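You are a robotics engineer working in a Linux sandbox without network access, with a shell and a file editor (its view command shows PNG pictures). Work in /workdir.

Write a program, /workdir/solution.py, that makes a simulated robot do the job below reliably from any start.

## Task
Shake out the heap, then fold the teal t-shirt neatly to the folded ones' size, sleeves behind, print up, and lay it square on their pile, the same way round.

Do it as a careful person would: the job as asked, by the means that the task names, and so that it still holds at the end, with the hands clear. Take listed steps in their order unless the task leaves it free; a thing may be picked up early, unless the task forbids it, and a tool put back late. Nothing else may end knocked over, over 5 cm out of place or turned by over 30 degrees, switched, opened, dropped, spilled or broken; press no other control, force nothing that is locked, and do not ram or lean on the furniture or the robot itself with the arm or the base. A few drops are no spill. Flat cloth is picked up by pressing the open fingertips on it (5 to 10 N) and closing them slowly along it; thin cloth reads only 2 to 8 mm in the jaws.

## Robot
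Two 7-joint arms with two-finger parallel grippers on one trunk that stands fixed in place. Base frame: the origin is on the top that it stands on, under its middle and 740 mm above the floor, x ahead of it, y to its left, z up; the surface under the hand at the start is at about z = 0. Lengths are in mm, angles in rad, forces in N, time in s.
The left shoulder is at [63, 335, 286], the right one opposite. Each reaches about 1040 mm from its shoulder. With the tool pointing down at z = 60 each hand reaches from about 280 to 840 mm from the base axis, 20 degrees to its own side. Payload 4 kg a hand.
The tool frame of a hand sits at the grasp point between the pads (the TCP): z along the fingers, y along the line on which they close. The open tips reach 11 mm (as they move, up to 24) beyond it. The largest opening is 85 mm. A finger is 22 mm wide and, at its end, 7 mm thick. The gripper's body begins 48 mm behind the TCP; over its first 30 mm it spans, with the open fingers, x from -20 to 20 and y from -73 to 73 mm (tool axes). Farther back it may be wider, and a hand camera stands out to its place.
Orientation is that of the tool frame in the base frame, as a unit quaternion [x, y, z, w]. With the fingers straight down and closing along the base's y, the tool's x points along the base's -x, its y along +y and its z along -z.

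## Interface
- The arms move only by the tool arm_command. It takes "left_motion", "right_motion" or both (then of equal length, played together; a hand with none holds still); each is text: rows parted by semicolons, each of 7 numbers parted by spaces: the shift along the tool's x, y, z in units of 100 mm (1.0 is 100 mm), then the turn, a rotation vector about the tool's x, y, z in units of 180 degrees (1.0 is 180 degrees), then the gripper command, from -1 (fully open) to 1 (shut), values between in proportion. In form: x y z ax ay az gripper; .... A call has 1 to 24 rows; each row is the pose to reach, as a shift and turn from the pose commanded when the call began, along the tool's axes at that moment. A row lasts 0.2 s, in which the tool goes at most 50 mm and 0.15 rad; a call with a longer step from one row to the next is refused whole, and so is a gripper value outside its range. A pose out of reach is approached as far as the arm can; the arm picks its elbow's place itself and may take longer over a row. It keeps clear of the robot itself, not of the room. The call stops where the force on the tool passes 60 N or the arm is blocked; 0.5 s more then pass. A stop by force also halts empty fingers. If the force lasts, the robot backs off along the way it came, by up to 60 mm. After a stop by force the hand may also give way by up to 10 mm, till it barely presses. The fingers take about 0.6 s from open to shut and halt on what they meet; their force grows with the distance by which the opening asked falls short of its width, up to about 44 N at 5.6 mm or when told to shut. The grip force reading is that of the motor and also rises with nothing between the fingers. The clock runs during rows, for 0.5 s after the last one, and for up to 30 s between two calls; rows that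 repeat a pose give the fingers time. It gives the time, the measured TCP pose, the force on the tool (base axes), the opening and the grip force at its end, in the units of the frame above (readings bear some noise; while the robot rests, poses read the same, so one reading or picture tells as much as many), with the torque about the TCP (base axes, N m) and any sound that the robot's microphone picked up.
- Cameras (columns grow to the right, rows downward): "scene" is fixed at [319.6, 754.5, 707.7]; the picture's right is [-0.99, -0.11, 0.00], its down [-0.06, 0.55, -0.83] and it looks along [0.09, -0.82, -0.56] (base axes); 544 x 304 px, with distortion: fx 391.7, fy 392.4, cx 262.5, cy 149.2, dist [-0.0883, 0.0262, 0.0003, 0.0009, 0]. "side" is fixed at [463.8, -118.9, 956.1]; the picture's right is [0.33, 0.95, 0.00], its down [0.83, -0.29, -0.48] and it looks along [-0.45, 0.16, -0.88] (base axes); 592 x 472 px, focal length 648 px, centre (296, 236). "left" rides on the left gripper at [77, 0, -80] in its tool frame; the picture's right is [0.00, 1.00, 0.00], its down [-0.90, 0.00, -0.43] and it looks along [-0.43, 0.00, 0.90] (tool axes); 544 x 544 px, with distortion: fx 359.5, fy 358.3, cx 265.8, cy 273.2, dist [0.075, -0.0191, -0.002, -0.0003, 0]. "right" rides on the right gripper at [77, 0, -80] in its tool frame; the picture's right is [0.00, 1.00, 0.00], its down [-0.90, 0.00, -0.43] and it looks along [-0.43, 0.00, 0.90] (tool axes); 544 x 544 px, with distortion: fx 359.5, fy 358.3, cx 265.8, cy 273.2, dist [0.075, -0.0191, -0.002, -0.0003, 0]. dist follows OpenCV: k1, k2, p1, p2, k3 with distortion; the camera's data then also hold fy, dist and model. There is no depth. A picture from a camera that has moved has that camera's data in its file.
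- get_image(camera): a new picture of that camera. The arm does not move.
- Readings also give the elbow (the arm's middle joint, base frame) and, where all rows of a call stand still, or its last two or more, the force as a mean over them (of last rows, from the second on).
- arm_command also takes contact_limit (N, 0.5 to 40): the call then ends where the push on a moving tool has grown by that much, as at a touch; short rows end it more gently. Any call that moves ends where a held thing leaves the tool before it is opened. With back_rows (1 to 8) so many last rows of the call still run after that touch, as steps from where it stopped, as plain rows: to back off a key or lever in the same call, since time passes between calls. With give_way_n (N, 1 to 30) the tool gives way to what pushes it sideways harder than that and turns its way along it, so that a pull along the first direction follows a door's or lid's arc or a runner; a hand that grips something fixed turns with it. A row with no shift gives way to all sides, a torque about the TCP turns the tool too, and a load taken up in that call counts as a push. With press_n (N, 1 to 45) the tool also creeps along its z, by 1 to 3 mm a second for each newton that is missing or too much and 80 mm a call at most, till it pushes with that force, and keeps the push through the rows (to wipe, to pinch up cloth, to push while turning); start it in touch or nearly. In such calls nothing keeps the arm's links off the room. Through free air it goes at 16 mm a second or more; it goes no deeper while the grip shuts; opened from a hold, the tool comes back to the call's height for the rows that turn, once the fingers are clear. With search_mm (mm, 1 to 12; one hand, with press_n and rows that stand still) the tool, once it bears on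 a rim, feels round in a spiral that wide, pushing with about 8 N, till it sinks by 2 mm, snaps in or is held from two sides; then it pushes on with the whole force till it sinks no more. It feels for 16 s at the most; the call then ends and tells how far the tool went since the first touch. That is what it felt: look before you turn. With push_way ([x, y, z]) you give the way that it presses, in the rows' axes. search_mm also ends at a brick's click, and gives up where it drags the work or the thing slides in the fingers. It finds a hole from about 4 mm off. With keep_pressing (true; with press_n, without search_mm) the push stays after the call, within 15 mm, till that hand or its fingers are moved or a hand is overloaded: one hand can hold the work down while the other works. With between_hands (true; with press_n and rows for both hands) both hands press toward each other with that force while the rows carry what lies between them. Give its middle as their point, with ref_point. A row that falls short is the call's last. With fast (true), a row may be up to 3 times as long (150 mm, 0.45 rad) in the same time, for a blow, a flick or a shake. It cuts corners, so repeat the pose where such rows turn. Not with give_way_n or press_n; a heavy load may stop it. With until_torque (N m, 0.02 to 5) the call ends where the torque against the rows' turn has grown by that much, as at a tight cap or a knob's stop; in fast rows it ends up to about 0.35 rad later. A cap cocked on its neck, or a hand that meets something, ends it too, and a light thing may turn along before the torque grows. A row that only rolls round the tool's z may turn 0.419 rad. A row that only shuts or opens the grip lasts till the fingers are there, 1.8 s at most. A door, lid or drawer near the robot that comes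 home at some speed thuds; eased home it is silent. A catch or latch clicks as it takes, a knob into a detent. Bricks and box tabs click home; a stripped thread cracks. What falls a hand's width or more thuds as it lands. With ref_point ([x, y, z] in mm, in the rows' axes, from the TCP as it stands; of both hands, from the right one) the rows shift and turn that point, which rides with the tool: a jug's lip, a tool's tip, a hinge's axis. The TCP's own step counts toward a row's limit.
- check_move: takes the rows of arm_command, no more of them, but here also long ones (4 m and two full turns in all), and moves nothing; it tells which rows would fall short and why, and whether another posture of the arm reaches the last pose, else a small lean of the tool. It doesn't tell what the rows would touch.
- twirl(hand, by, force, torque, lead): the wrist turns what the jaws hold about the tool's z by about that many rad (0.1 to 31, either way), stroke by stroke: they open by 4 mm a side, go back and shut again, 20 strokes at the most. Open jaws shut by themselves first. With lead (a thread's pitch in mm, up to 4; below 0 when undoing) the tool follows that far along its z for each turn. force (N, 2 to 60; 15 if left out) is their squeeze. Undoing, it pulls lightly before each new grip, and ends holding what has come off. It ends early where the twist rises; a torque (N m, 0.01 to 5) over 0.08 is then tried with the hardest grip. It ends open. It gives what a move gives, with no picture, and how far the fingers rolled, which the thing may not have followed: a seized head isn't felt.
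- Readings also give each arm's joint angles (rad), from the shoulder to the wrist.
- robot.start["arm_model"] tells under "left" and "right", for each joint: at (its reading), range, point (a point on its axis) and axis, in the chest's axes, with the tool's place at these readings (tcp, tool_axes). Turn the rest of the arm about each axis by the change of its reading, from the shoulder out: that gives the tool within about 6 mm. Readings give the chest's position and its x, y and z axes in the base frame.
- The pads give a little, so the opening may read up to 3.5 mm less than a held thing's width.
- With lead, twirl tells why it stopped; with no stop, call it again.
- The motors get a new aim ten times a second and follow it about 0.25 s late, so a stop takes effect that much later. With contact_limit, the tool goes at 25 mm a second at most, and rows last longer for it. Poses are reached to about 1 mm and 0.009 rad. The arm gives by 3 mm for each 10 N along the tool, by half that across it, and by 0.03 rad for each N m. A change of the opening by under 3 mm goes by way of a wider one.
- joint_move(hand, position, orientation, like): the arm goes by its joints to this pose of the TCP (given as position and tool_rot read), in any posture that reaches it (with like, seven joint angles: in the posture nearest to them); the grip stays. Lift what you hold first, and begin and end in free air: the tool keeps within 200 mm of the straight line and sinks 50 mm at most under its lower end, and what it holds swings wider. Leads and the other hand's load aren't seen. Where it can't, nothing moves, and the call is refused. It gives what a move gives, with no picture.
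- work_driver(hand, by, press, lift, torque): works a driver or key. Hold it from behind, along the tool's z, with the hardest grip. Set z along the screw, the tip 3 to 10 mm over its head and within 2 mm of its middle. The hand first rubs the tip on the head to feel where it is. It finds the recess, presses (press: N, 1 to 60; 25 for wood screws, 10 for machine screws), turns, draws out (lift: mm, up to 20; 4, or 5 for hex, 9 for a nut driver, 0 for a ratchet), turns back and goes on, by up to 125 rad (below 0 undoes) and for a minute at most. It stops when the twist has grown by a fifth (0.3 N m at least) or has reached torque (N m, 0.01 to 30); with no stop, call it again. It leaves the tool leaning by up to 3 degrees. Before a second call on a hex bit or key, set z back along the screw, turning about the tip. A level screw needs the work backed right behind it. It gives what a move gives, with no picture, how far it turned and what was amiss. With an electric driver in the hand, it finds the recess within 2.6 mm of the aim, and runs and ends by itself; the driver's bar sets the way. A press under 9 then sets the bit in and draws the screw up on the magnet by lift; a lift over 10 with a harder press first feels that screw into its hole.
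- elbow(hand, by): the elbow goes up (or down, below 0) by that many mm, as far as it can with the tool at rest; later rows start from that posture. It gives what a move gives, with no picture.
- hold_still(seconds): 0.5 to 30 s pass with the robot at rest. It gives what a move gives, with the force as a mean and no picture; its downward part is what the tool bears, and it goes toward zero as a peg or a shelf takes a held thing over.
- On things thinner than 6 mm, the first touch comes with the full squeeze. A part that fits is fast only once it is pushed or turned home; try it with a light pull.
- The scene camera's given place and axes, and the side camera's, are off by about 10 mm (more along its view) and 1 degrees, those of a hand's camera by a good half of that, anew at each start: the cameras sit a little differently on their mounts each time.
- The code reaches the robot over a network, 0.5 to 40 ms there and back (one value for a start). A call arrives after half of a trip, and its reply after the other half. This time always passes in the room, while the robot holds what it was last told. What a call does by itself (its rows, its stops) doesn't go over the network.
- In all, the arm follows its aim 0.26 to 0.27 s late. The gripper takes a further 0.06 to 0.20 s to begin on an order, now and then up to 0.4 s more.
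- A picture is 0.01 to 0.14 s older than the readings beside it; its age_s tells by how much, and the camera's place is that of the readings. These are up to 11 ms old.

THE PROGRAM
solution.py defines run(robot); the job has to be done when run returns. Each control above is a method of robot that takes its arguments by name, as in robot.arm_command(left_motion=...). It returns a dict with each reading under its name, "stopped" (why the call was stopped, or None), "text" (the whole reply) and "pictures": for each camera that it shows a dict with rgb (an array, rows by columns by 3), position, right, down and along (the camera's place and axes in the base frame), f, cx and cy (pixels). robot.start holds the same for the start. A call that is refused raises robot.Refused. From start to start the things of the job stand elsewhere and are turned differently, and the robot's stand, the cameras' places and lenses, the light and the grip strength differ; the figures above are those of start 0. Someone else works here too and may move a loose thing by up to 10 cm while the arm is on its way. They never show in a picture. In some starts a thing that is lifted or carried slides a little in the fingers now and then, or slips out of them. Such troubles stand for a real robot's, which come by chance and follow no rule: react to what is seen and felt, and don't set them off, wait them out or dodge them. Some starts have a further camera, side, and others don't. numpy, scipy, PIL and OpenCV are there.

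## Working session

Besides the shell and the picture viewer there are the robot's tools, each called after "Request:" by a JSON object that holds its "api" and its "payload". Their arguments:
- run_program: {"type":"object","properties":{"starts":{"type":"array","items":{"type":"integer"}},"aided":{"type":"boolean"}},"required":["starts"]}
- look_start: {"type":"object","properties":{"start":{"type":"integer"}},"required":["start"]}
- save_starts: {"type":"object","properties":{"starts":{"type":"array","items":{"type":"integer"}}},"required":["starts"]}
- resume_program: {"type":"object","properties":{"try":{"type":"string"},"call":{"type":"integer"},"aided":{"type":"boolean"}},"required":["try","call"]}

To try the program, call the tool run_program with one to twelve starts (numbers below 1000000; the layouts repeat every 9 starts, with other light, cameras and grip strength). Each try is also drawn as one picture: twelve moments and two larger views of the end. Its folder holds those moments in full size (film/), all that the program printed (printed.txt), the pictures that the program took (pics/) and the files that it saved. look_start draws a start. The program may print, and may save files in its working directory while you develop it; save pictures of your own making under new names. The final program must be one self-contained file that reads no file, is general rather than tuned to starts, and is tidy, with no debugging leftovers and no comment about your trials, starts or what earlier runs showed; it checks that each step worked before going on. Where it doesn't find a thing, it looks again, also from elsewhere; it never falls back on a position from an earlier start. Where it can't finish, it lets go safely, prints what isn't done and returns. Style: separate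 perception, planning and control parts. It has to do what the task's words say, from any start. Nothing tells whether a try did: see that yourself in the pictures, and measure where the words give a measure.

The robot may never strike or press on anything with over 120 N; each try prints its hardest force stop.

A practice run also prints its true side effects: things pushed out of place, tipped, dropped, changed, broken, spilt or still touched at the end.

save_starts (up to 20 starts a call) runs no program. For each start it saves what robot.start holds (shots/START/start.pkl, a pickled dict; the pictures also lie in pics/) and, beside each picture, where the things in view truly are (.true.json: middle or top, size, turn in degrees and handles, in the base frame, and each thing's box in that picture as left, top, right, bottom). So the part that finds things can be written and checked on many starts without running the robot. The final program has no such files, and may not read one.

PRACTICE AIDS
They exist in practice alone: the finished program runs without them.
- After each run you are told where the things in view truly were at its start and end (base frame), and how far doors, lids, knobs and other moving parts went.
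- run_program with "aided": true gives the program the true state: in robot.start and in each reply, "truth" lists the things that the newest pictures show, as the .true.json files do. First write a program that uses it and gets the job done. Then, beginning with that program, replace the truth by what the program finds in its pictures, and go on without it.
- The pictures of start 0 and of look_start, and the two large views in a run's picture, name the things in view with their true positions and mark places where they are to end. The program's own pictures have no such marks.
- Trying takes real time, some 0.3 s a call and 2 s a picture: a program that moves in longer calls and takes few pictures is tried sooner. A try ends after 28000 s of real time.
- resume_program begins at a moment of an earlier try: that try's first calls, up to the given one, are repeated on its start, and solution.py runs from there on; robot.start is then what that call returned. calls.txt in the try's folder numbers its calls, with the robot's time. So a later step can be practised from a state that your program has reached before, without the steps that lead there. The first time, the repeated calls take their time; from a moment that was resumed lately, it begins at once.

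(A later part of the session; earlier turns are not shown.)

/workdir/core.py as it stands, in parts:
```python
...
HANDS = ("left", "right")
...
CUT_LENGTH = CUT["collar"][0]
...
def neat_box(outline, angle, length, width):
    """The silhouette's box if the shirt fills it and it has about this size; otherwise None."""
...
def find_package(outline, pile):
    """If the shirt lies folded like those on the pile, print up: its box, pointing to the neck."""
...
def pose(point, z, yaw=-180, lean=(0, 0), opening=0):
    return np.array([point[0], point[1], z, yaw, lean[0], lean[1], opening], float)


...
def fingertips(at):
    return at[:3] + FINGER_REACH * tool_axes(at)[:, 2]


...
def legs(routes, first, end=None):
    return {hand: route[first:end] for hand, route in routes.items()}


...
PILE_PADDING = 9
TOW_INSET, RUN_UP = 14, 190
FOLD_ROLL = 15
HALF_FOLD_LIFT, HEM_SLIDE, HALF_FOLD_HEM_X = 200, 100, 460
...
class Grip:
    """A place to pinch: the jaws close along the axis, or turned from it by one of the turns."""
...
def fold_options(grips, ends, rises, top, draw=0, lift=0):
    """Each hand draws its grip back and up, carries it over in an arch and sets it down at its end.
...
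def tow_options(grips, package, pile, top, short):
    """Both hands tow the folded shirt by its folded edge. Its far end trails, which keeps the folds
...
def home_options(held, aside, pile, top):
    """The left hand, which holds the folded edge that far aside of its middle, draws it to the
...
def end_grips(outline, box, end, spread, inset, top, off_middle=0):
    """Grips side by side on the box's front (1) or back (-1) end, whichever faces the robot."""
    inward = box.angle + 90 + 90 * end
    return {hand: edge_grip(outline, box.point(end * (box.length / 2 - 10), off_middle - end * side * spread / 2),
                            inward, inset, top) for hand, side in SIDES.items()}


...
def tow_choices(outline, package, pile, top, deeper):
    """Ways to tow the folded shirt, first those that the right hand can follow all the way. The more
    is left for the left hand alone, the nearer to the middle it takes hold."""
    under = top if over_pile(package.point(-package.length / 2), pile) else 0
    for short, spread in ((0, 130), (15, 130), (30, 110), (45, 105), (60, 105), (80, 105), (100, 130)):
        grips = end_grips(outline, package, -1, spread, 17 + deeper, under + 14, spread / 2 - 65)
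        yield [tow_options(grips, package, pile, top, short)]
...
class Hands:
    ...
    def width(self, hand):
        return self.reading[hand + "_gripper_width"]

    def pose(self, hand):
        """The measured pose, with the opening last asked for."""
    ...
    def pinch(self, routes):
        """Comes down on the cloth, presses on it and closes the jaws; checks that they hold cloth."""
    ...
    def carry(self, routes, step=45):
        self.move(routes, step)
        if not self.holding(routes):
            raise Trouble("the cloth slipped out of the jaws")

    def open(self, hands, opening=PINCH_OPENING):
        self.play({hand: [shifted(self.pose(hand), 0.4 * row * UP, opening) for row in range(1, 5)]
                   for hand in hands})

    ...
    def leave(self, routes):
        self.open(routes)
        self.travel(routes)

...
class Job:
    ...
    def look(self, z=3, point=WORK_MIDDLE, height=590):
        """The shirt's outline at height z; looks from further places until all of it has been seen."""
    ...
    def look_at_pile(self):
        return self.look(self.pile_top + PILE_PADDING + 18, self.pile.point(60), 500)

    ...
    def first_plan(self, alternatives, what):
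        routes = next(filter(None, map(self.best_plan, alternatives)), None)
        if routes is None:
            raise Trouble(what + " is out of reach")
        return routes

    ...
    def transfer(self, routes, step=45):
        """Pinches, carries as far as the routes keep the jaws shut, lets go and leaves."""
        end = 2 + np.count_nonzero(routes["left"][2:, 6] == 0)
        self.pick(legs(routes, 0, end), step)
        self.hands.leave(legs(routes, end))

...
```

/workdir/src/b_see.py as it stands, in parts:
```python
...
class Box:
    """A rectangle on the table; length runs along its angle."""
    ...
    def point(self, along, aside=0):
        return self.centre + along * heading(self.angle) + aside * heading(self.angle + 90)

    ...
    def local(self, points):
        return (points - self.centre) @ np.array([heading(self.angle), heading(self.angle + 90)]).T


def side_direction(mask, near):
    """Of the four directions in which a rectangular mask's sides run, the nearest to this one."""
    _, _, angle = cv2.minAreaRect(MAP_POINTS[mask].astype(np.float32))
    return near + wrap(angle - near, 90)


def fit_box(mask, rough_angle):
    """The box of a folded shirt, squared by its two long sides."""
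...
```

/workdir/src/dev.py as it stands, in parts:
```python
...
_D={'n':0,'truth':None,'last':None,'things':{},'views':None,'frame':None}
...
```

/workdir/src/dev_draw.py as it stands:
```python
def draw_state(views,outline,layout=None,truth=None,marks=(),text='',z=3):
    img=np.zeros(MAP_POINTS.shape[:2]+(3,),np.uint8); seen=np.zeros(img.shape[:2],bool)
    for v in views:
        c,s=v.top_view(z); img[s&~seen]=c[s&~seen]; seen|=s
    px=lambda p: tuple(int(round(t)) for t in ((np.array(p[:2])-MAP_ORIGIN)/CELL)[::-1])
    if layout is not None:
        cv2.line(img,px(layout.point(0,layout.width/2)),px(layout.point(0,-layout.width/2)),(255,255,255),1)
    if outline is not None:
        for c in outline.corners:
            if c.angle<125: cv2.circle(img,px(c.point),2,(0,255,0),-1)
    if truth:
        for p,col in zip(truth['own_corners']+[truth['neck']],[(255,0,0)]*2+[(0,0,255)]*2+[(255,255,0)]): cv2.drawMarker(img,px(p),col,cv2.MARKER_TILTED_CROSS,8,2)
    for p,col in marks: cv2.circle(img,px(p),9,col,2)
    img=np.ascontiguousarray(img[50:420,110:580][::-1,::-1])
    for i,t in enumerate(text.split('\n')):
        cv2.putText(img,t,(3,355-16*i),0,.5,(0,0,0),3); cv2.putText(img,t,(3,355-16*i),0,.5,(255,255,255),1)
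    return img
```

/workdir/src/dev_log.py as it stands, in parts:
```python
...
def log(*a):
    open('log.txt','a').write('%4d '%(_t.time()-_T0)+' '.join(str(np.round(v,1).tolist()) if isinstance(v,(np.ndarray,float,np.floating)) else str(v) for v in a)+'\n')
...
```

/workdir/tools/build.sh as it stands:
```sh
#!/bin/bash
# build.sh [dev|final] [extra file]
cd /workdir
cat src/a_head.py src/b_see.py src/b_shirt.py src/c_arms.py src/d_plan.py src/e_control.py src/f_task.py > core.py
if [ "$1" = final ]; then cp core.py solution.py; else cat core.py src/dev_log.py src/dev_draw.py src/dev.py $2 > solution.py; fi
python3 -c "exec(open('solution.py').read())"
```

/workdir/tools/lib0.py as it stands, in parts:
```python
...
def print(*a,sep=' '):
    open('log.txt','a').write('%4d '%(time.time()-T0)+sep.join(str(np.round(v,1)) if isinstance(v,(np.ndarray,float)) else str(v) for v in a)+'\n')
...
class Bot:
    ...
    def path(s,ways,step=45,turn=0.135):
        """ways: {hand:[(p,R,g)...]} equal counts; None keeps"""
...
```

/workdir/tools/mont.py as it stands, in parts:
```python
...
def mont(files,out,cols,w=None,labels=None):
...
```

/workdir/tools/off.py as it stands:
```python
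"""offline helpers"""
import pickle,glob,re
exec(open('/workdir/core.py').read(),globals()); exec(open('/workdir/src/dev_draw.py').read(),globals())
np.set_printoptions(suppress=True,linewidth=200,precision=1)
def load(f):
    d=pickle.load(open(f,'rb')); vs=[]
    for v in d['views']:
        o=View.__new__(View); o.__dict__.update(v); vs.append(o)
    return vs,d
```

```bash
cd /workdir
cat > exp/tow1.py <<'EOF'
def peek(job,tag):
    H=job.hands; r=H.robot.get_image(camera='left'); y={t['name'].split()[1]:t for t in r.get('truth') or []}
    rd=H.reading
    log('  at',tag,'L',job.pile.local(fingertips(H.pose('left'))[:2]).round(),round(fingertips(H.pose('left'))[2]),'F',np.round(rd['left_wrist_force'],1),np.round(rd['right_wrist_force'],1),'w',H.width('left'),H.width('right'),
        'yellow',y.get('yellow',{}).get('centre'),'neck',(lambda t:t and np.r_[job.pile.local(np.array(t['neck'][:2])),t['neck'][2]].round())(y.get('t-shirt')))
def tow_steps(job,outline,package,step=25):
    H=job.hands; pile,top=job.pile,job.pile_top+PILE_PADDING
    routes=job.first_plan(tow_choices(outline,package,pile,top,0),'the pile')
    _,aside=package.local(fingertips(routes['left'][1])[:2])
    H.pinch(routes); n=len(routes['left'])
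    H.carry(legs(routes,2,5),step); peek(job,4)
    for k in range(5,n-2):
        a={h:H.pose(h) for h in HANDS}
        if k>6:
            H.carry({h:[(a[h]+routes[h][k])/2] for h in HANDS},step); peek(job,k-.5)
        H.carry(legs(routes,k,k+1),step); peek(job,k)
    H.leave({'right':routes['right'][-2:]}); peek(job,'right off')
    home=job.first_plan([[home_options(H.pose('left'),aside,pile,top)]],'end')
    H.carry(legs(home,0,1),12); peek(job,'home')
    H.leave(legs(home,1)); peek(job,'left off')
    o=job.look_at_pile(); find_package(o,pile)
def exp(job,robot,var):
    global HALF_FOLD_LIFT
    _D['frame']=None
    o=job.look(7); strip=neat_box(o,180,CUT_LENGTH,job.pile.width-4)
    HALF_FOLD_LIFT=175
    def choices():
        grips=end_grips(o,strip,1,strip.width-36,14,6)
        spots={hand:strip.local(grip.point) for hand,grip in grips.items()}
        needed=np.clip(strip.point(-strip.length/2)[0]-HALF_FOLD_HEM_X-70,0,80)
        for draw in (needed,needed/2,0):
            ends={hand:strip.point(strip.length-along-2*(job.pile.length+4)-FOLD_ROLL+draw+70,aside) for hand,(along,aside) in spots.items()}
            log('draw',draw)
            yield [fold_options(grips,ends,dict.fromkeys(HANDS,40),16,draw,HALF_FOLD_LIFT)]
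    job.transfer(job.first_plan(choices(),'sh'))
    o=job.look(15); package=find_package(o,job.pile)
    if package is None: package=fit_box(o.mask,side_direction(o.mask,0))
    tow_steps(job,o,package)
EOF
python3 tools/res.py exp/tow1.py 029_start33:123; grep -n "LOOK\|box\|neat\|pinch\|open" runs/029_start33/log.txt | sed -n 1,200p | tail -62 | head -32 | cut -c1-200
```

```text
[(244.5, '0')]
25: 956  pinch 8s ('l', [604, -44, 26, -173, 0, 0], 6.2, 6.3) ('r', [346, -75, 26, -173, 0, 0], 3.2, 37.8)
28:1117   open ('l', [587, 260, 35, -89, 0, 0], 3.2) ('r', [592, -21, 36, -90, 0, 0], 3.2)
30:1161 LOOK 5 t177 cov 0.89 hem -340 fl 0 v 1 top 33.0
31:1161   box [498.7, 111.1] -176.8 244.1 310.2
33:1286  pinch 9s ('l', [281, 292, 28, -177, 10, 0], 5.7, 4.7) ('r', [588, 255, 28, -157, -17, -7], 5.2, 4.5)
34:1327   open ('l', [291, 78, 35, -177, 2, -36], 4.1) ('r', [594, 147, 35, -157, 2, -36], 3.0)
35:1362 LOOK 6 t203 cov 0.64  fl 0 v 1 top 36.0
37:1421  pinch 4s ('l', [608, -8, 28, -177, -10, 0], 2.5, 37.4) ('r', [302, -54, 28, -176, -10, -1], 2.8, 38.5)
38:1473   open ('l', [595, 69, 35, -177, -17, 35], 2.5) ('r', [295, 88, 38, -177, -2, 36], 2.8)
39:1520 LOOK 7 t223 cov 0.45  fl 0 v 1 top 40.0
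41:1520   box [415.8, 102.4] -179.4 418.7 164.0
42:1520   neat True fill 0.98 stray 3 flower None off [131.7, -483.4] 164.4
43:1647  pinch 8s ('l', [223, 155, 28, -90, 0, -10], 0.0, 30.2) ('r', [225, 40, 29, -269, 0, -18], 2.0, 38.0)
44:1647   open ('l', [223, 155, 28, -90, 0, -10], 0.0) ('r', [225, 40, 29, -269, 0, -18], 2.0)
45:1696 TROUBLE a pinch caught no cloth
46:1701 LOOK 8 t244 cov 0.45  fl 0 v 1 top 38.0
48:1701   box [410.2, 103.2] -179.6 414.1 165.0
49:1701   neat True fill 0.98 stray 4 flower None off [126.7, -481.0] 164.2
50:1806  pinch 9s ('l', [226, 158, 29, -90, 0, -10], 2.6, 37.6) ('r', [232, 41, 29, -270, 0, -18], 5.5, 4.9)
51:1848   open ('l', [480, 164, 47, -89, 24, 0], 2.6) ('r', [475, 38, 48, -269, 24, -15], 2.7)
52:1879   box [155.0, 529.6] 16.3 214.1 172.7
55:1885 LOOK 9 t276 cov 0.24  fl 3596 v 1 top 42.0
56:1885   box [384.9, 100.9] 1.7 230.9 164.1
57:1885   neat True fill 0.96 stray 2 flower [12.9, 1.3] off [100.2, -476.1] -14.6
58:2020  pinch 10s ('l', [286, 163, 32, -89, 0, 10], 5.2, 4.6) ('r', [290, 33, 32, -88, 0, -10], 6.2, 4.6)
59:2204   open ('r', [114, 435, 76, -74, 42, -24], 3.3)
60:2277   open ('l', [48, 565, 82, -74, 0, 0], 2.6)
63:2312 LOOK 10 t318 cov 0.22  fl 3460 v 1 top 79.0
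64:2312   box [163.5, 523.4] 16.5 202.3 168.8
65:2312   neat True fill 0.95 stray 5 flower [27.1, 7.6] off [6.4, -8.3] 0.2
66:2312   box [158.3, 522.9] -74.7 171.7 192.1
67:2312   neat False fill 0.98 stray 14 flower [36.4, 4.3] off [1.2, -7.4] -91.1
```

Request:
{"api": "resume_program", "payload": {"try": "029_start33", "call": 123, "aided": true}}

```text
start 33: the program ran to its end; ended at 320 s after 48 calls; force stops 0; side effects: none; picture: runs/031_start33/film.png
truly, at the start (base frame, mm): teal t-shirt middle [204.0, 22.0, 32.0], its own corners (two of the hem, then the upper outer ends) [[200.0, 101.0, 1.0], [209.0, 29.0, 1.0], [106.0, -27.0, 1.0], [281.0, 77.0, 1.0]], the middle of its top edge [182.0, -62.0, 5.0], 20% lying open; shirt basket middle [338.0, -310.0, 25.0], turned 179.0 degrees
truly, at the end (base frame, mm): teal t-shirt middle [153.0, 534.0, 56.0], its own corners (two of the hem, then the upper outer ends) [[232.0, 577.0, 49.0], [243.0, 522.0, 56.0], [182.0, 457.0, 49.0], [140.0, 592.0, 66.0]], the middle of its top edge [256.0, 553.0, 50.0], 25% lying open; shirt basket middle [338.0, -310.0, 25.0], turned 179.0 degrees; folded yellow t-shirt middle [147.0, 528.0, 31.0], turned -75.0 degrees; folded pink t-shirt middle [153.0, 539.0, 10.0], turned -78.0 degrees
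```

```bash
cd /workdir && cut -c1-220 runs/031_start33/log.txt; cat runs/031_start33/calls.txt | awk '{printf "%s %s %s; ", $1,$2,$4}' | tail -c 1500; ls runs/031_start33 runs/031_start33/pics runs/031_start33/film
```

```text
1303 RESUME 244.5 0
1307 LOOK 1 t246 cov 0.45  fl 0 v 1 top 38.0
1307   box [410.2, 103.2] 180.4 414.0 165.0
1307   neat True fill 0.98 stray 4 flower None off [126.6, -481.0] 164.2
1307 draw 80.0
1386  pinch 9s ('l', [225, 164, 29, -90, 0, -10], 1.5, 34.7) ('r', [232, 34, 28, -269, 0, -10], 5.5, 3.5)
1420   open ('l', [488, 168, 47, -89, 24, 0], 1.5) ('r', [484, 39, 47, -270, 24, 0], 2.8)
1452   posture right [207.0, -290.1, 679.7] [168.1, -230.7, 679.6]  
1453 LOOK 2 t275 cov 0.23  fl 3160 v 1 top 45.0
1453   box [392.3, 99.6] 2.3 223.7 166.1
1453   neat True fill 0.93 stray 3 flower [13.4, -8.8] off [108.4, -479.5] -14.0
1560  pinch 9s ('l', [298, 160, 32, -88, -1, 10], 7.2, 7.0) ('r', [304, 30, 33, -87, 0, -10], 1.9, 38.2)
1625   at 4 L [199.0, -154.0] 87 F [0.1, -0.4, -0.3] [0.3, -0.1, -0.9] w 4.0 1.9 yellow [156.0, 531.0, 31.0] neck [135.0, -338.0, 2.0]
1652   at 5 L [242.0, -13.0] 112 F [0.3, -0.1, -0.2] [0.9, 0.9, 0.3] w 4.0 1.9 yellow [156.0, 531.0, 31.0] neck [219.0, -192.0, 2.0]
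1687   at 6 L [183.0, 75.0] 123 F [-0.3, -1.1, -0.3] [-0.4, -0.3, -0.1] w 4.0 1.9 yellow [156.0, 531.0, 31.0] neck [250.0, -84.0, 2.0]
1702   at 6.5 L [131.0, 72.0] 117 F [-0.6, -0.3, -0.4] [0.2, -0.3, -0.1] w 4.0 1.9 yellow [156.0, 531.0, 31.0] neck [248.0, -63.0, 2.0]
1717   at 7 L [80.0, 71.0] 112 F [-0.2, -0.2, -0.4] [-0.4, 0.6, -0.8] w 4.0 1.9 yellow [156.0, 531.0, 31.0] neck [237.0, -27.0, 2.0]
1730   at 7.5 L [23.0, 66.0] 97 F [0.3, -0.2, -0.8] [-0.5, -0.4, 0.4] w 4.0 1.9 yellow [156.0, 531.0, 31.0] neck [192.0, -14.0, 2.0]
1745   at 8 L [-37.0, 64.0] 83 F [0.6, -0.6, -0.4] [0.4, 0.6, 1.5] w 4.0 1.9 yellow [148.0, 528.0, 31.0] neck [145.0, -14.0, 37.0]
1755   at 8.5 L [-58.0, 63.0] 71 F [0.7, -0.5, 0.5] [-0.5, 0.5, 0.3] w 4.0 1.9 yellow [148.0, 528.0, 31.0] neck [129.0, -15.0, 48.0]
1765   at 9 L [-76.0, 63.0] 59 F [0.7, -0.1, 1.2] [0.6, 0.5, 1.7] w 4.0 1.9 yellow [148.0, 528.0, 31.0] neck [113.0, -20.0, 52.0]
1765   open ('r', [115, 436, 76, -74, 42, -24], 1.9)
1800   at right off L [-76.0, 64.0] 59 F [0.6, -0.7, 1.5] [0.3, 0.7, -0.2] w 4.0 30.1 yellow [147.0, 528.0, 31.0] neck [113.0, -18.0, 50.0]
1809   at home L [-93.0, 65.0] 58 F [2.1, -0.7, 2.1] [0.7, 1.0, 0.0] w 4.0 30.1 yellow [147.0, 528.0, 31.0] neck [104.0, -5.0, 50.0]
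1809   open ('l', [47, 567, 82, -74, 0, 0], 4.0)
1830   at left off L [110.0, 69.0] 188 F [0.5, -0.1, 0.2] [-0.1, 0.0, 0.7] w 29.9 30.1 yellow [147.0, 528.0, 31.0] neck [104.0, -6.0, 50.0]
1834 LOOK 3 t320 cov 0.22  fl 3592 v 1 top 82.0
1834   box [158.1, 535.8] 19.8 207.6 166.3
1834   neat True fill 0.97 stray 3 flower [12.4, -5.9] off [5.4, 4.8] 3.5
1834 END 319.8 {'name': 'teal t-shirt', 'centre': [153.0, 534.0, 56.0], 'corners': [[32.0, 575.0, 58.0], [97.0, 425.0, 49.0], [276.0, 494.0, 65.0], [227.0, 645.0, 62.0]], 'top_z': 82.0, 'own_corners': [[232.0, 577.0, 49.
ve; 105 205.2 check_move; 106 207.5 arm_command; 107 209.8 arm_command; 108 213.8 arm_command; 109 216.9 arm_command; 110 218.6 arm_command; 111 219.7 arm_command; 112 219.8 check_move; 113 223.4 arm_command; 114 223.4 get_image; 115 224.5 check_move; 116 227.7 arm_command; 117 230.1 arm_command; 118 238.4 arm_command; 119 240.6 arm_command; 120 242.0 arm_command; 121 242.1 check_move; 122 244.5 arm_command; 123 244.5 get_image; 124 244.6 check_move; 125 245.5 arm_command; 126 245.5 get_image; 127 246.5 check_move; 128 250.1 arm_command; 129 252.4 arm_command; 130 261.8 arm_command; 131 266.1 arm_command; 132 268.6 arm_command; 133 269.5 arm_command; 134 269.5 check_move; 135 272.2 arm_command; 136 274.6 joint_move; 137 274.6 get_image; 138 277.1 check_move; 139 280.3 arm_command; 140 282.6 arm_command; 141 291.9 arm_command; 142 296.7 arm_command; 143 296.7 get_image; 144 298.7 arm_command; 145 298.7 get_image; 146 301.1 arm_command; 147 301.1 get_image; 148 302.2 arm_command; 149 302.2 get_image; 150 303.3 arm_command; 151 303.3 get_image; 152 304.6 arm_command; 153 304.6 get_image; 154 305.9 arm_command; 155 305.9 get_image; 156 306.9 arm_command; 157 306.9 get_image; 158 307.7 arm_command; 159 307.7 get_image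; 160 309.5 arm_command; 161 311.8 arm_command; 162 311.8 get_image; 163 311.8 check_move; 164 312.7 arm_command; 165 312.7 get_image; 166 314.4 arm_command; 167 316.4 arm_command; 168 316.4 get_image; 169 316.5 check_move; 170 319.8 arm_command; 171 319.8 get_image; runs/031_start33:
calls.txt
film
film.png
log.txt
pics
plays.pkl
printed.txt
s01.jpg
s01.pkl
s02.jpg
s02.pkl
s03.jpg
s03.pkl
solution.py

runs/031_start33/film:
00_0s.png
01_22s.png
02_44s.png
03_67s.png
04_87s.png
05_104s.png
06_134s.png
07_160s.png
08_195s.png
09_238s.png
10_280s.png
11_320s.png

runs/031_start33/pics:
152_left.json
152_left.png
155_left.json
155_left.png
168_left.json
168_left.png
176_left.json
176_left.png
178_left.json
178_left.png
180_left.json
180_left.png
182_left.json
182_left.png
184_left.json
184_left.png
186_left.json
186_left.png
188_left.json
188_left.png
190_left.json
190_left.png
192_left.json
192_left.png
195_left.json
195_left.png
199_left.json
199_left.png
202_left.json
202_left.png
205_left.json
205_left.png
```

View /workdir/runs/031_start33/film.png

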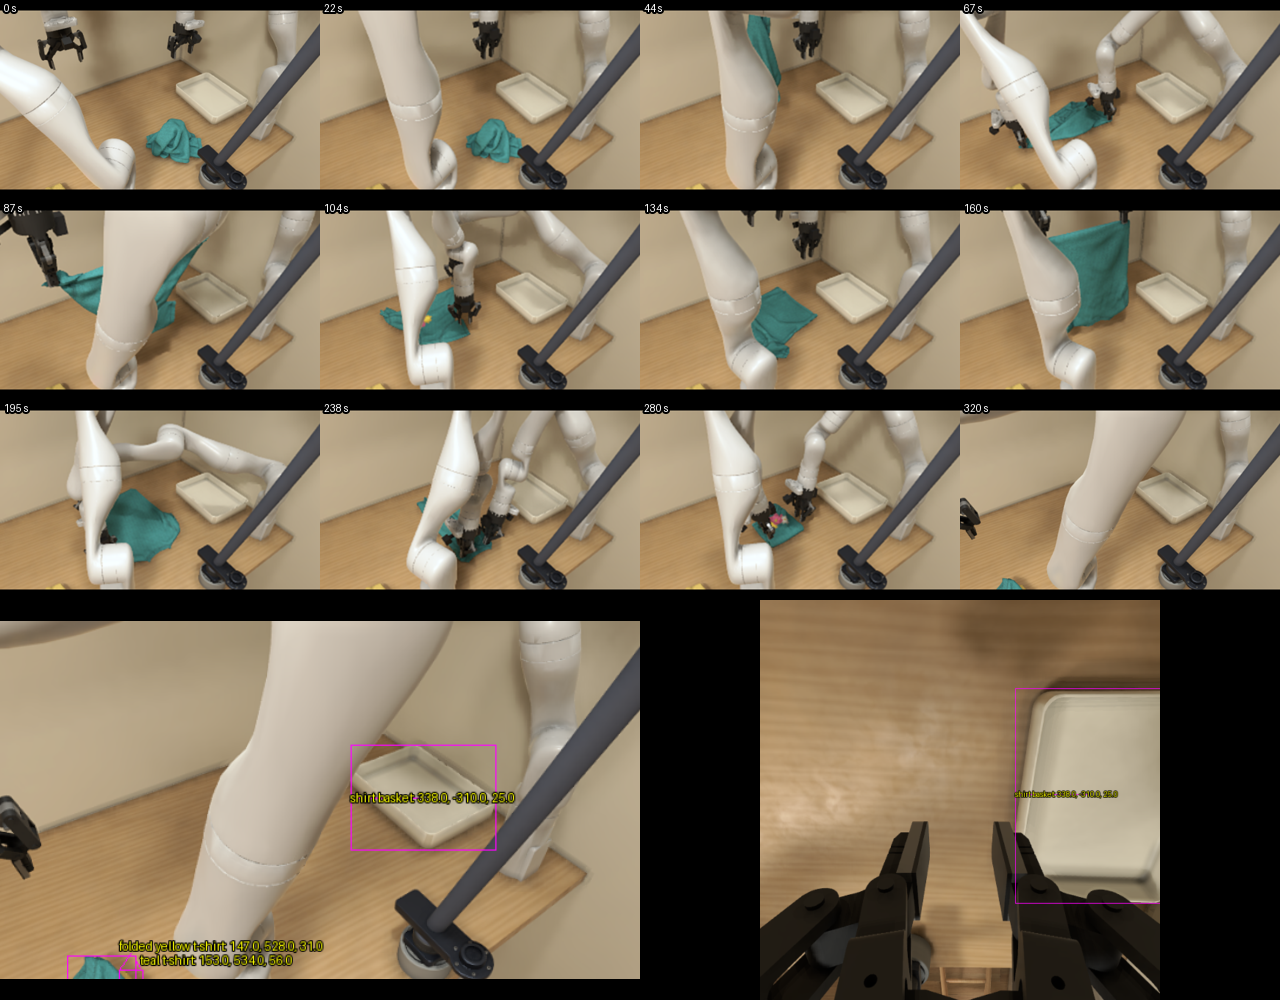

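```bash
cd /workdir && cat > /tmp/o1.py <<'EOF'
import pickle,glob,numpy as np,re
for run in sorted(glob.glob('runs/027_start*')+glob.glob('runs/029_start*')+glob.glob('runs/031_start*')):
    prev=None
    for f in sorted(glob.glob(run+'/s*.pkl')):
        d=pickle.load(open(f,'rb')); t=d['truth']
        if d['z']==15 and t and t['centre'][1]<300:
            c=np.array(t['own_corners']); 
            y0=d['things']['folded yellow t-shirt']['centre']
            k=np.array(t['corners'])
            prev=(f[-7:],'hem x',c[:2,0],'neck',t['neck'][0],'over',t['neck'][0]-c[:2,0].mean(),'fold x',round(np.sort(k[:,0])[:2].mean()),'hemz',c[:2,2],'top',t['top_z']); p0=np.array(y0)
        elif prev and t and t['centre'][1]>450:
            y=np.array(d['things']['folded yellow t-shirt']['centre'])
            print(run[5:],*prev,'pile',p0[:2],'moved',np.linalg.norm(y-p0).round()); prev=None
EOF
python3 /tmp/o1.py; cat tools/sheet.py | head -20; cat tools/mont.py | head -20
```

```text
027_start18 s12.pkl hem x [572. 566.] neck 611.0 over 42.0 fold x 394 hemz [13.  8.] top 36.0 pile [174. 535.] moved 9.0
027_start21 s08.pkl hem x [576. 577.] neck 596.0 over 19.5 fold x 396 hemz [13. 11.] top 40.0 pile [128. 533.] moved 0.0
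027_start24 s14.pkl hem x [528. 547.] neck 562.0 over 24.5 fold x 370 hemz [6. 9.] top 65.0 pile [156. 531.] moved 4.0
027_start27 s08.pkl hem x [539. 538.] neck 535.0 over -3.5 fold x 365 hemz [ 7. 13.] top 72.0 pile [174. 534.] moved 1.0
027_start28 s15.pkl hem x [540. 545.] neck 512.0 over -30.5 fold x 361 hemz [15.  9.] top 50.0 pile [203. 530.] moved 2.0
029_start31 s14.pkl hem x [412. 435.] neck 494.0 over 70.5 fold x 272 hemz [ 8. 10.] top 54.0 pile [143. 522.] moved 25.0
029_start32 s16.pkl hem x [437. 432.] neck 465.0 over 30.5 fold x 270 hemz [ 7. 10.] top 49.0 pile [117. 516.] moved 6.0
029_start33 s09.pkl hem x [445. 441.] neck 498.0 over 55.0 fold x 270 hemz [ 3. 16.] top 42.0 pile [156. 531.] moved 46.0
029_start35 s09.pkl hem x [434. 439.] neck 486.0 over 49.5 fold x 276 hemz [12. 13.] top 49.0 pile [151. 541.] moved 23.0
029_start36 s09.pkl hem x [446. 432.] neck 471.0 over 32.0 fold x 284 hemz [ 8. 22.] top 55.0 pile [174. 535.] moved 31.0
029_start38 s10.pkl hem x [460. 425.] neck 479.0 over 36.5 fold x 272 hemz [10.  5.] top 42.0 pile [185. 536.] moved 49.0
029_start40 s08.pkl hem x [454. 438.] neck 487.0 over 41.0 fold x 266 hemz [11. 10.] top 37.0 pile [143. 522.] moved 1.0
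"""sheet.py RUN [width] [first] [count]: one row of state pictures per start"""
import sys,glob
from PIL import Image, ImageDraw
pat=sys.argv[1]; w=int(sys.argv[2]) if len(sys.argv)>2 else 220; a=int(sys.argv[3]) if len(sys.argv)>3 else 0; n=int(sys.argv[4]) if len(sys.argv)>4 else 9
dirs=[d for p in pat.split(',') for d in sorted(glob.glob(f'/workdir/runs/{p}*'))]
rows=[(d,sorted(glob.glob(d+'/s*.jpg'))[a:][:n]) for d in dirs]; h=w*370//470
M=Image.new('RGB',(w*max(len(r) for _,r in rows),h*len(rows)))
for i,(d,r) in enumerate(rows):
    for k,f in enumerate(r): M.paste(Image.open(f).resize((w,h),Image.LANCZOS),(k*w,i*h))
    ImageDraw.Draw(M).text((2,i*h),d.split('/')[-1],fill=(255,255,0))
M.save('/workdir/view/a.png')
import sys
from PIL import Image, ImageDraw
def mont(files,out,cols,w=None,labels=None):
    ims=[Image.open(f).convert('RGB') if isinstance(f,str) else Image.fromarray(f) for f in files]
    if w: ims=[i.resize((w,int(i.height*w/i.width)),Image.LANCZOS) for i in ims]
    W=max(i.width for i in ims);H=max(i.height for i in ims)
    rows=(len(ims)+cols-1)//cols
    M=Image.new('RGB',(W*cols,H*rows))
    for k,i in enumerate(ims):
        d=ImageDraw.Draw(i)
        lab=labels[k] if labels else (files[k][-28:] if isinstance(files[k],str) else str(k))
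        d.rectangle((0,0,6*len(lab)+4,11),fill=(0,0,0)); d.text((2,0),lab,fill=(255,255,0))
        M.paste(i,((k%cols)*W,(k//cols)*H))
    M.save(out)
if __name__=='__main__':
    mont(sys.argv[4:],sys.argv[1],int(sys.argv[2]),int(sys.argv[3]) or None)Traceback (most recent call last):
  File "/tmp/o1.py", line 8, in <module>
    y0=d['things']['folded yellow t-shirt']['centre']
       ~~~~~~~~~~~^^^^^^^^^^^^^^^^^^^^^^^^^
KeyError: 'folded yellow t-shirt'
```

```bash
cd /workdir && python3 -c "
import pickle
d=pickle.load(open('runs/031_start33/s02.pkl','rb')); print(d['truth'])"; P=runs/031_start33/pics; python3 tools/mont.py view/a.png 4 330 $P/168_left.png $P/176_left.png $P/178_left.png $P/180_left.png $P/182_left.png $P/184_left.png $P/186_left.png $P/188_left.png $P/190_left.png $P/192_left.png $P/202_left.png $P/205_left.png
```

```text
{'name': 'teal t-shirt', 'centre': [381.0, 96.0, 16.0], 'corners': [[278.0, 172.0, 13.0], [289.0, 12.0, 17.0], [508.0, 42.0, 13.0], [502.0, 159.0, 25.0]], 'top_z': 45.0, 'own_corners': [[457.0, 113.0, 3.0], [458.0, 54.0, 10.0], [370.0, 18.0, 9.0], [400.0, 151.0, 32.0]], 'lies_open': 0.25, 'neck': [497.0, 81.0, 2.0]}
```

View /workdir/view/a.png

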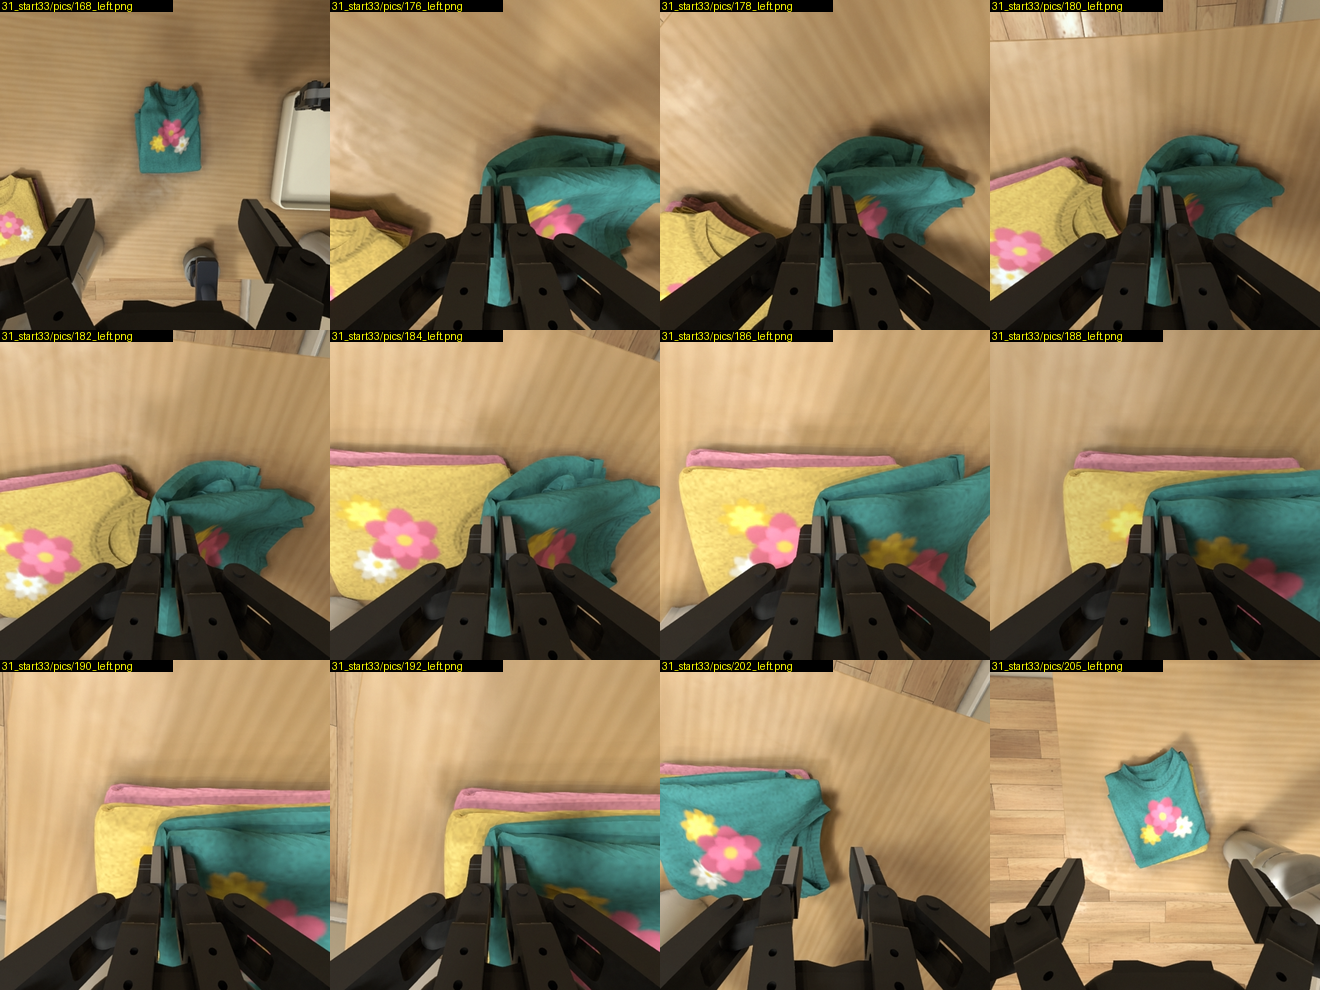

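```bash
cd /workdir && cat > exp/tow2.py <<'EOF'
def peek(job,tag):
    H=job.hands; r=H.robot.get_image(camera='left'); y={t['name'].split()[1]:t for t in r.get('truth') or []}
    rd=H.reading
    log('  at',tag,'L',job.pile.local(fingertips(H.pose('left'))[:2]).round(),round(fingertips(H.pose('left'))[2]),'w',H.width('left'),H.width('right'),
        'yellow',y.get('yellow',{}).get('centre'),'neck',(lambda t:t and np.r_[job.pile.local(np.array(t['neck'][:2])),t['neck'][2]].round())(y.get('t-shirt')))
_course=tow_course
def high_course(rise):
    def course(start,angle,pile,top,short):
        c=_course(start,angle,pile,top,short); end=TOW_INSET+short-pile.length/2
        return c[:4]+[(pile.point(RUN_UP-30,15),top+80+rise/2,pile.angle-20),(pile.point(95,5),top+80+rise,pile.angle),(pile.point(10,0),top+55+rise*.8,pile.angle),c[-1]]
    return course
def exp(job,robot,var):
    global pinch_poses,tow_course
    H=job.hands; pile,top=job.pile,job.pile_top+PILE_PADDING
    package=Box(np.array([392.3,99.6]),2.3,223.7,166.1)
    now={h:H.pose(h) for h in HANDS}
    grips={h:Grip(fingertips(now[h])[:2],0) for h in HANDS}
    def pinch_poses(grip): yield 0,now['left' if grip is grips['left'] else 'right']
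    step,rise=map(int,var.split(','))
    if rise: tow_course=high_course(rise)
    def choices():
        for short in (0,15,30,45,60):
            log('short',short); yield [tow_options(grips,package,pile,top,short)]
    routes=job.first_plan(choices(),'the pile')
    _,aside=package.local(fingertips(routes['left'][1])[:2])
    H.carry(legs(routes,2,7),25); peek(job,'entry')
    H.carry(legs(routes,7,-2),step); peek(job,'end')
    H.leave({'right':routes['right'][-2:]})
    home=job.first_plan([[home_options(H.pose('left'),aside,pile,top)]],'end')
    H.carry(legs(home,0,1),12)
    H.leave(legs(home,1))
    o=job.look_at_pile(); find_package(o,pile); peek(job,'done')
EOF
python3 tools/res.py exp/tow2.py 031_start33:141:25,0
```

```text
[(291.9, '25,0')]
```

Request:
{"api": "resume_program", "payload": {"try": "031_start33", "call": 141, "aided": true}}

```text
start 33: the program ran to its end; ended at 324 s after 17 calls; force stops 0; side effects: none; picture: runs/032_start33/film.png
truly, at the start (base frame, mm): teal t-shirt middle [204.0, 22.0, 32.0], its own corners (two of the hem, then the upper outer ends) [[200.0, 101.0, 1.0], [209.0, 29.0, 1.0], [106.0, -27.0, 1.0], [281.0, 77.0, 1.0]], the middle of its top edge [182.0, -62.0, 5.0], 20% lying open; shirt basket middle [338.0, -310.0, 25.0], turned 179.0 degrees
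truly, at the end (base frame, mm): teal t-shirt middle [151.0, 529.0, 56.0], its own corners (two of the hem, then the upper outer ends) [[230.0, 572.0, 48.0], [243.0, 514.0, 57.0], [177.0, 453.0, 48.0], [139.0, 586.0, 66.0]], the middle of its top edge [255.0, 545.0, 53.0], 25% lying open; shirt basket middle [338.0, -310.0, 25.0], turned 179.0 degrees; folded yellow t-shirt middle [147.0, 528.0, 31.0], turned -75.0 degrees; folded pink t-shirt middle [153.0, 539.0, 10.0], turned -78.0 degrees
```

```bash
cd /workdir && cut -c1-220 runs/032_start33/log.txt; python3 tools/res.py exp/tow2.py 031_start33:141:25,55
```

```text
 169 RESUME 291.9 25,0
 169 short 0
 268   at entry L [179.0, 74.0] 122 w 3.9 2.2 yellow [156.0, 531.0, 31.0] neck [249.0, -85.0, 2.0]
 309   at end L [-92.0, 59.0] 60 w 3.9 2.2 yellow [147.0, 528.0, 31.0] neck [99.0, -15.0, 53.0]
 309   open ('r', [92, 438, 79, -74, 22, -12], 2.2)
 327   play [] the right hand fell short | right hand out of reach, approached as far as the arm can: row 2 (row 2: the arm would meet the robot's body; short by 25.0 mm and 0.0 rad)
 333   open ('l', [47, 566, 82, -73, -3, 12], 3.9)
 353   CHECK right hand would fall short: row 1, 2, 3, 4, 5 (row 1: the arm would meet the robot's body; short by 212.0 mm and 0.628 rad; another posture of the arm reaches the last pose)
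 357   posture right [175.2, 56.5, 402.9] [167.2, -232.8, 679.9]  
 361   posture left [124.3, 393.3, 694.3] [-66.7, 268.3, 683.4]  
 363 LOOK 1 t324 cov 0.22  fl 3388 v 1 top 82.0
 363   box [156.3, 530.8] 18.3 210.7 166.1
 363   neat True fill 0.95 stray 5 flower [11.4, -8.1] off [2.4, 0.5] 2.1
 365   at done L [14.0, 14.0] 379 w 30.0 30.0 yellow [147.0, 528.0, 31.0] neck [101.0, -13.0, 53.0]
 365 END 323.6 {'name': 'teal t-shirt', 'centre': [151.0, 529.0, 56.0], 'corners': [[32.0, 571.0, 56.0], [89.0, 423.0, 49.0], [273.0, 482.0, 66.0], [228.0, 636.0, 67.0]], 'top_z': 82.0, 'own_corners': [[230.0, 572.0, 48.
[(291.9, '25,55')]
```

Request:
{"api": "resume_program", "payload": {"try": "031_start33", "call": 141, "aided": true}}

```text
start 33: the program ran to its end; ended at 318 s after 16 calls; force stops 0; side effects: none; picture: runs/033_start33/film.png
truly, at the start (base frame, mm): teal t-shirt middle [204.0, 22.0, 32.0], its own corners (two of the hem, then the upper outer ends) [[200.0, 101.0, 1.0], [209.0, 29.0, 1.0], [106.0, -27.0, 1.0], [281.0, 77.0, 1.0]], the middle of its top edge [182.0, -62.0, 5.0], 20% lying open; shirt basket middle [338.0, -310.0, 25.0], turned 179.0 degrees
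truly, at the end (base frame, mm): teal t-shirt middle [153.0, 526.0, 57.0], its own corners (two of the hem, then the upper outer ends) [[233.0, 572.0, 48.0], [245.0, 516.0, 63.0], [180.0, 452.0, 48.0], [154.0, 584.0, 70.0]], the middle of its top edge [260.0, 539.0, 53.0], 26% lying open; shirt basket middle [338.0, -310.0, 25.0], turned 179.0 degrees; folded yellow t-shirt middle [156.0, 531.0, 31.0], turned -75.0 degrees; folded pink t-shirt middle [154.0, 540.0, 10.0], turned -78.0 degrees
```

```bash
cd /workdir && cut -c1-220 runs/033_start33/log.txt
```

```text
  72 RESUME 291.9 25,55
  72 short 0
  75   CHECK right hand would fall short: row 10 (row 10: the arm would meet the robot's body; short by 4.0 mm and 0.0 rad; no clear posture reaches the last pose from here; it does with the tool turned by [0.227, -0.105
 179   at entry L [180.0, 73.0] 149 w 3.9 2.2 yellow [156.0, 531.0, 31.0] neck [247.0, -61.0, 2.0]
 225   play [] None | right hand out of reach, approached as far as the arm can: row 20 (row 20: the arm would meet the robot's body; short by 4.0 mm and 0.0 rad)
 227   at end L [-92.0, 58.0] 60 w 3.9 2.2 yellow [156.0, 531.0, 31.0] neck [103.0, -19.0, 56.0]
 227   open ('r', [102, 436, 78, -74, 41, -24], 2.2)
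 277   open ('l', [47, 566, 82, -73, -3, 12], 3.9)
 304 LOOK 1 t318 cov 0.24  fl 3372 v 1 top 84.0
 304   box [158.9, 527.5] 16.1 215.4 171.0
 304   neat True fill 0.95 stray 9 flower [6.8, -8.8] off [3.9, -3.4] -0.2
 306   at done L [16.0, 13.0] 380 w 85.3 30.1 yellow [156.0, 531.0, 31.0] neck [104.0, -21.0, 53.0]
 306 END 318.1 {'name': 'teal t-shirt', 'centre': [153.0, 526.0, 57.0], 'corners': [[33.0, 572.0, 58.0], [88.0, 426.0, 50.0], [277.0, 467.0, 63.0], [230.0, 636.0, 71.0]], 'top_z': 84.0, 'own_corners': [[233.0, 572.0, 48.
```

```bash
cd /workdir; cat tools/zoom.py; ls runs/032_start33/pics runs/033_start33/pics | grep png; python3 - <<'EOF'
import sys,glob; sys.path.insert(0,'tools')
from PIL import Image
from mont import mont
import numpy as np
ims=[]
for r in ('032','033'):
    f=sorted(glob.glob(f'runs/{r}_start33/pics/*left.png'))
    ims+=[np.array(Image.open(f[0]).resize((420,420))),np.array(Image.open(f[1]).resize((420,420))),np.array(Image.open(f[-1]).crop((160,60,420,320)).resize((420,420),Image.LANCZOS))]
mont(ims,'view/a.png',3)
EOF
```

```text
"""zoom(file, centre, size_mm, z, px): ortho crop (x up, y left) of a saved look"""
exec(open('/workdir/tools/off.py').read(),globals())
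def zoom(f,centre,size=(300,260),z=15,scale=1.0,marks=(),text=''):
    vs,d=load(f); v=vs[0]
    h,w=int(size[0]*scale),int(size[1]*scale)
    g=np.stack(np.meshgrid(centre[0]+size[0]/2-np.arange(h)/scale,centre[1]+size[1]/2-np.arange(w)/scale,indexing='ij'),-1)
    img=cv2.remap(v.rgb,v.pixels(g,z).astype(np.float32),None,cv2.INTER_CUBIC)
    img=np.clip(img.astype(np.float32)*150/np.percentile(img[...,1],80),0,255).astype(np.uint8)
    px=lambda p:(int((centre[1]+size[1]/2-p[1])*scale),int((centre[0]+size[0]/2-p[0])*scale))
    for p,c in marks: cv2.drawMarker(img,px(p),c,cv2.MARKER_CROSS,8,1)
    for i,t in enumerate(text.split('\n')): cv2.putText(img,t,(2,12+13*i),0,.4,(255,255,255),1)
    return img
def grid(rows,out='/workdir/view/a.png'):
    W=max(sum(i.shape[1] for i in r) for r in rows)
    cv2.imwrite(out,np.vstack([np.pad(np.hstack(r),((0,0),(0,W-sum(i.shape[1] for i in r)),(0,0))) for r in rows])[...,::-1])
179_left.png
181_left.png
192_left.png
193_left.png
180_left.png
182_left.png
192_left.png
193_left.png
```

View /workdir/view/a.png

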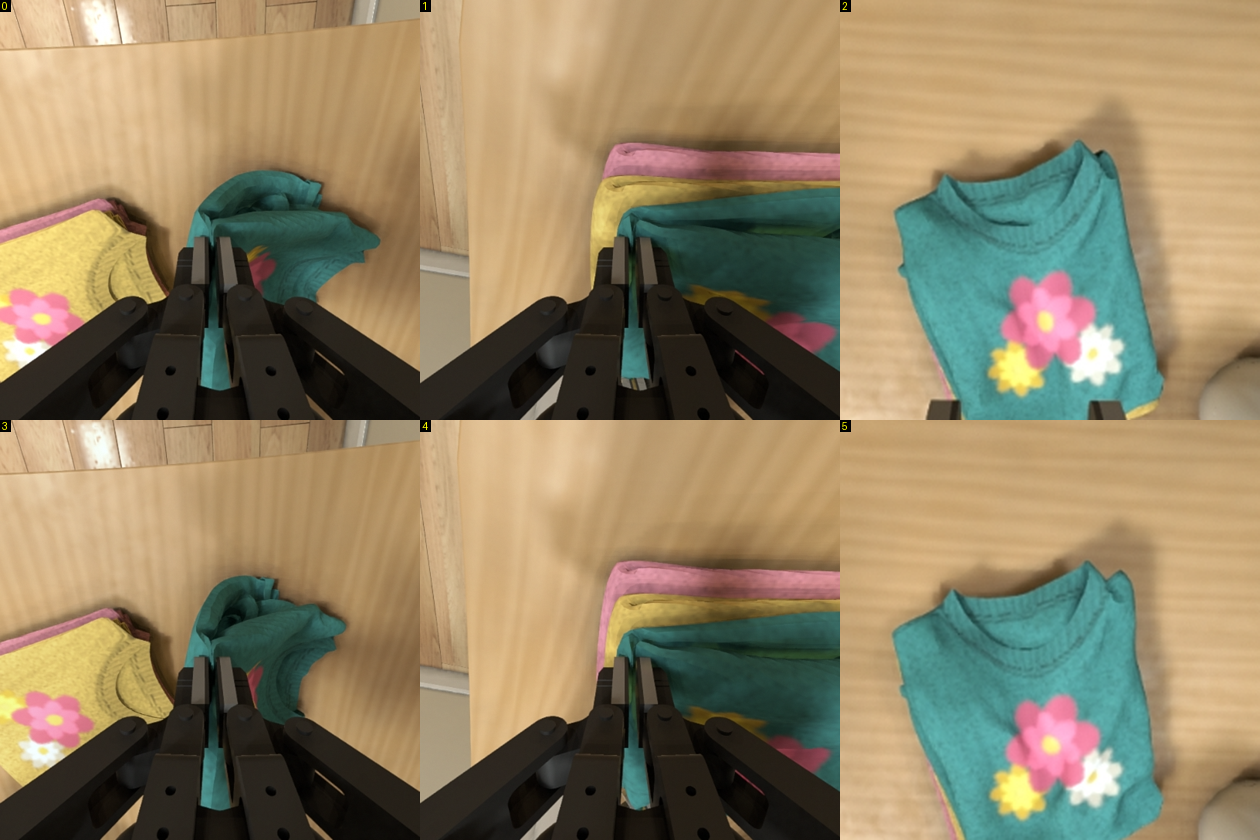

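```bash
cd /workdir && python3 tools/sheet.py 029_start30,029_start31,029_start32,029_start37,029_start39,029_start34 190 0 10; cp view/a.png view/b.png; python3 tools/sheet.py 029_start30,029_start31,029_start32,029_start37,029_start39,029_start34 190 10 10; cat /tmp/t6.py; cat tools/fake.py | head -50; cat tools/off.py
```

```text
exec(open('/workdir/tools/off.py').read()); exec(open('/workdir/tools/fake.py').read())
j=fakejob()
for r,n in (('18',11),('19',9),('20',9),('21',7),('24',13),('27',7),('28',9),('28',14),('29',7)):
    vs,d=load('/workdir/runs/027_start%s/s%02d.pkl'%(r,n)); o,_=find_shirt(vs,6); strip=fit_box(o.mask,180); t=time.process_time()
    for k,ch in enumerate(half_fold_choices(o,strip,216,0)):
        p=j.hands.plan(ch[0])
        if p: print(r,k,round(p[0]),round(time.process_time()-t,1),*[v[[1,2,-2],:6].round().astype(int).tolist() for v in p[1].values()],sep=' '); break
    else: print(r,'none')
"""kinematic stand-in for Hands: offline feasibility checks"""
import pickle,time
exec(open('/workdir/core.py').read(),globals())
np.set_printoptions(suppress=True,linewidth=200)
ST=pickle.load(open('/workdir/shots/0/start.pkl','rb'))
class Fake(Hands):
    def __init__(s):
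        s.planner=RoutePlanner(ST); s.aim={}; s.reading={}
        s.take_posture('left',camera_over(WORK_MIDDLE,590)); s.take_posture('right',PARKED)
    def take_posture(s,h,t): s.aim[h]=t; s.reading[h+'_joint angles']=s.planner.arms[h].posture(t,ELBOW_Y[h])
    def pose(s,h): return s.aim[h]
    def position(s,h): return s.aim[h][:3]
    def axes(s,h): return tool_axes(s.aim[h])
    def width(s,h): return 3
    def play(s,paths,**k):
        for h,p in paths.items():
            q=s.reading[h+'_joint angles'][None]
            for x in p: q,_=s.planner.arms[h].solve(q,np.array(x)[None],3)
            s.reading[h+'_joint angles']=q[0]; s.aim[h]=np.array(p[-1])
    def mend_posture(s,h): s.take_posture(h,s.aim[h]) if abs(s.elbow(h)[1]-ELBOW_Y[h])>45 else 0
    def stretch(s,w): pass
    def can_follow(s,r): return True
    def elbow(s,h): return s.planner.arms[h].forward(s.reading[h+'_joint angles'][None])[2][0,3].round()
def fakejob():
    j=Job.__new__(Job); j.hands=Fake(); j.middle=105; j.last_ends=[]; return j
def brief(r): return r and {h:[np.round(v[k][:6]).astype(int).tolist() for k in (1,-1)] for h,v in r.items()}
"""offline helpers"""
import pickle,glob,re
exec(open('/workdir/core.py').read(),globals()); exec(open('/workdir/src/dev_draw.py').read(),globals())
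np.set_printoptions(suppress=True,linewidth=200,precision=1)
def load(f):
    d=pickle.load(open(f,'rb')); vs=[]
    for v in d['views']:
        o=View.__new__(View); o.__dict__.update(v); vs.append(o)
    return vs,d
```

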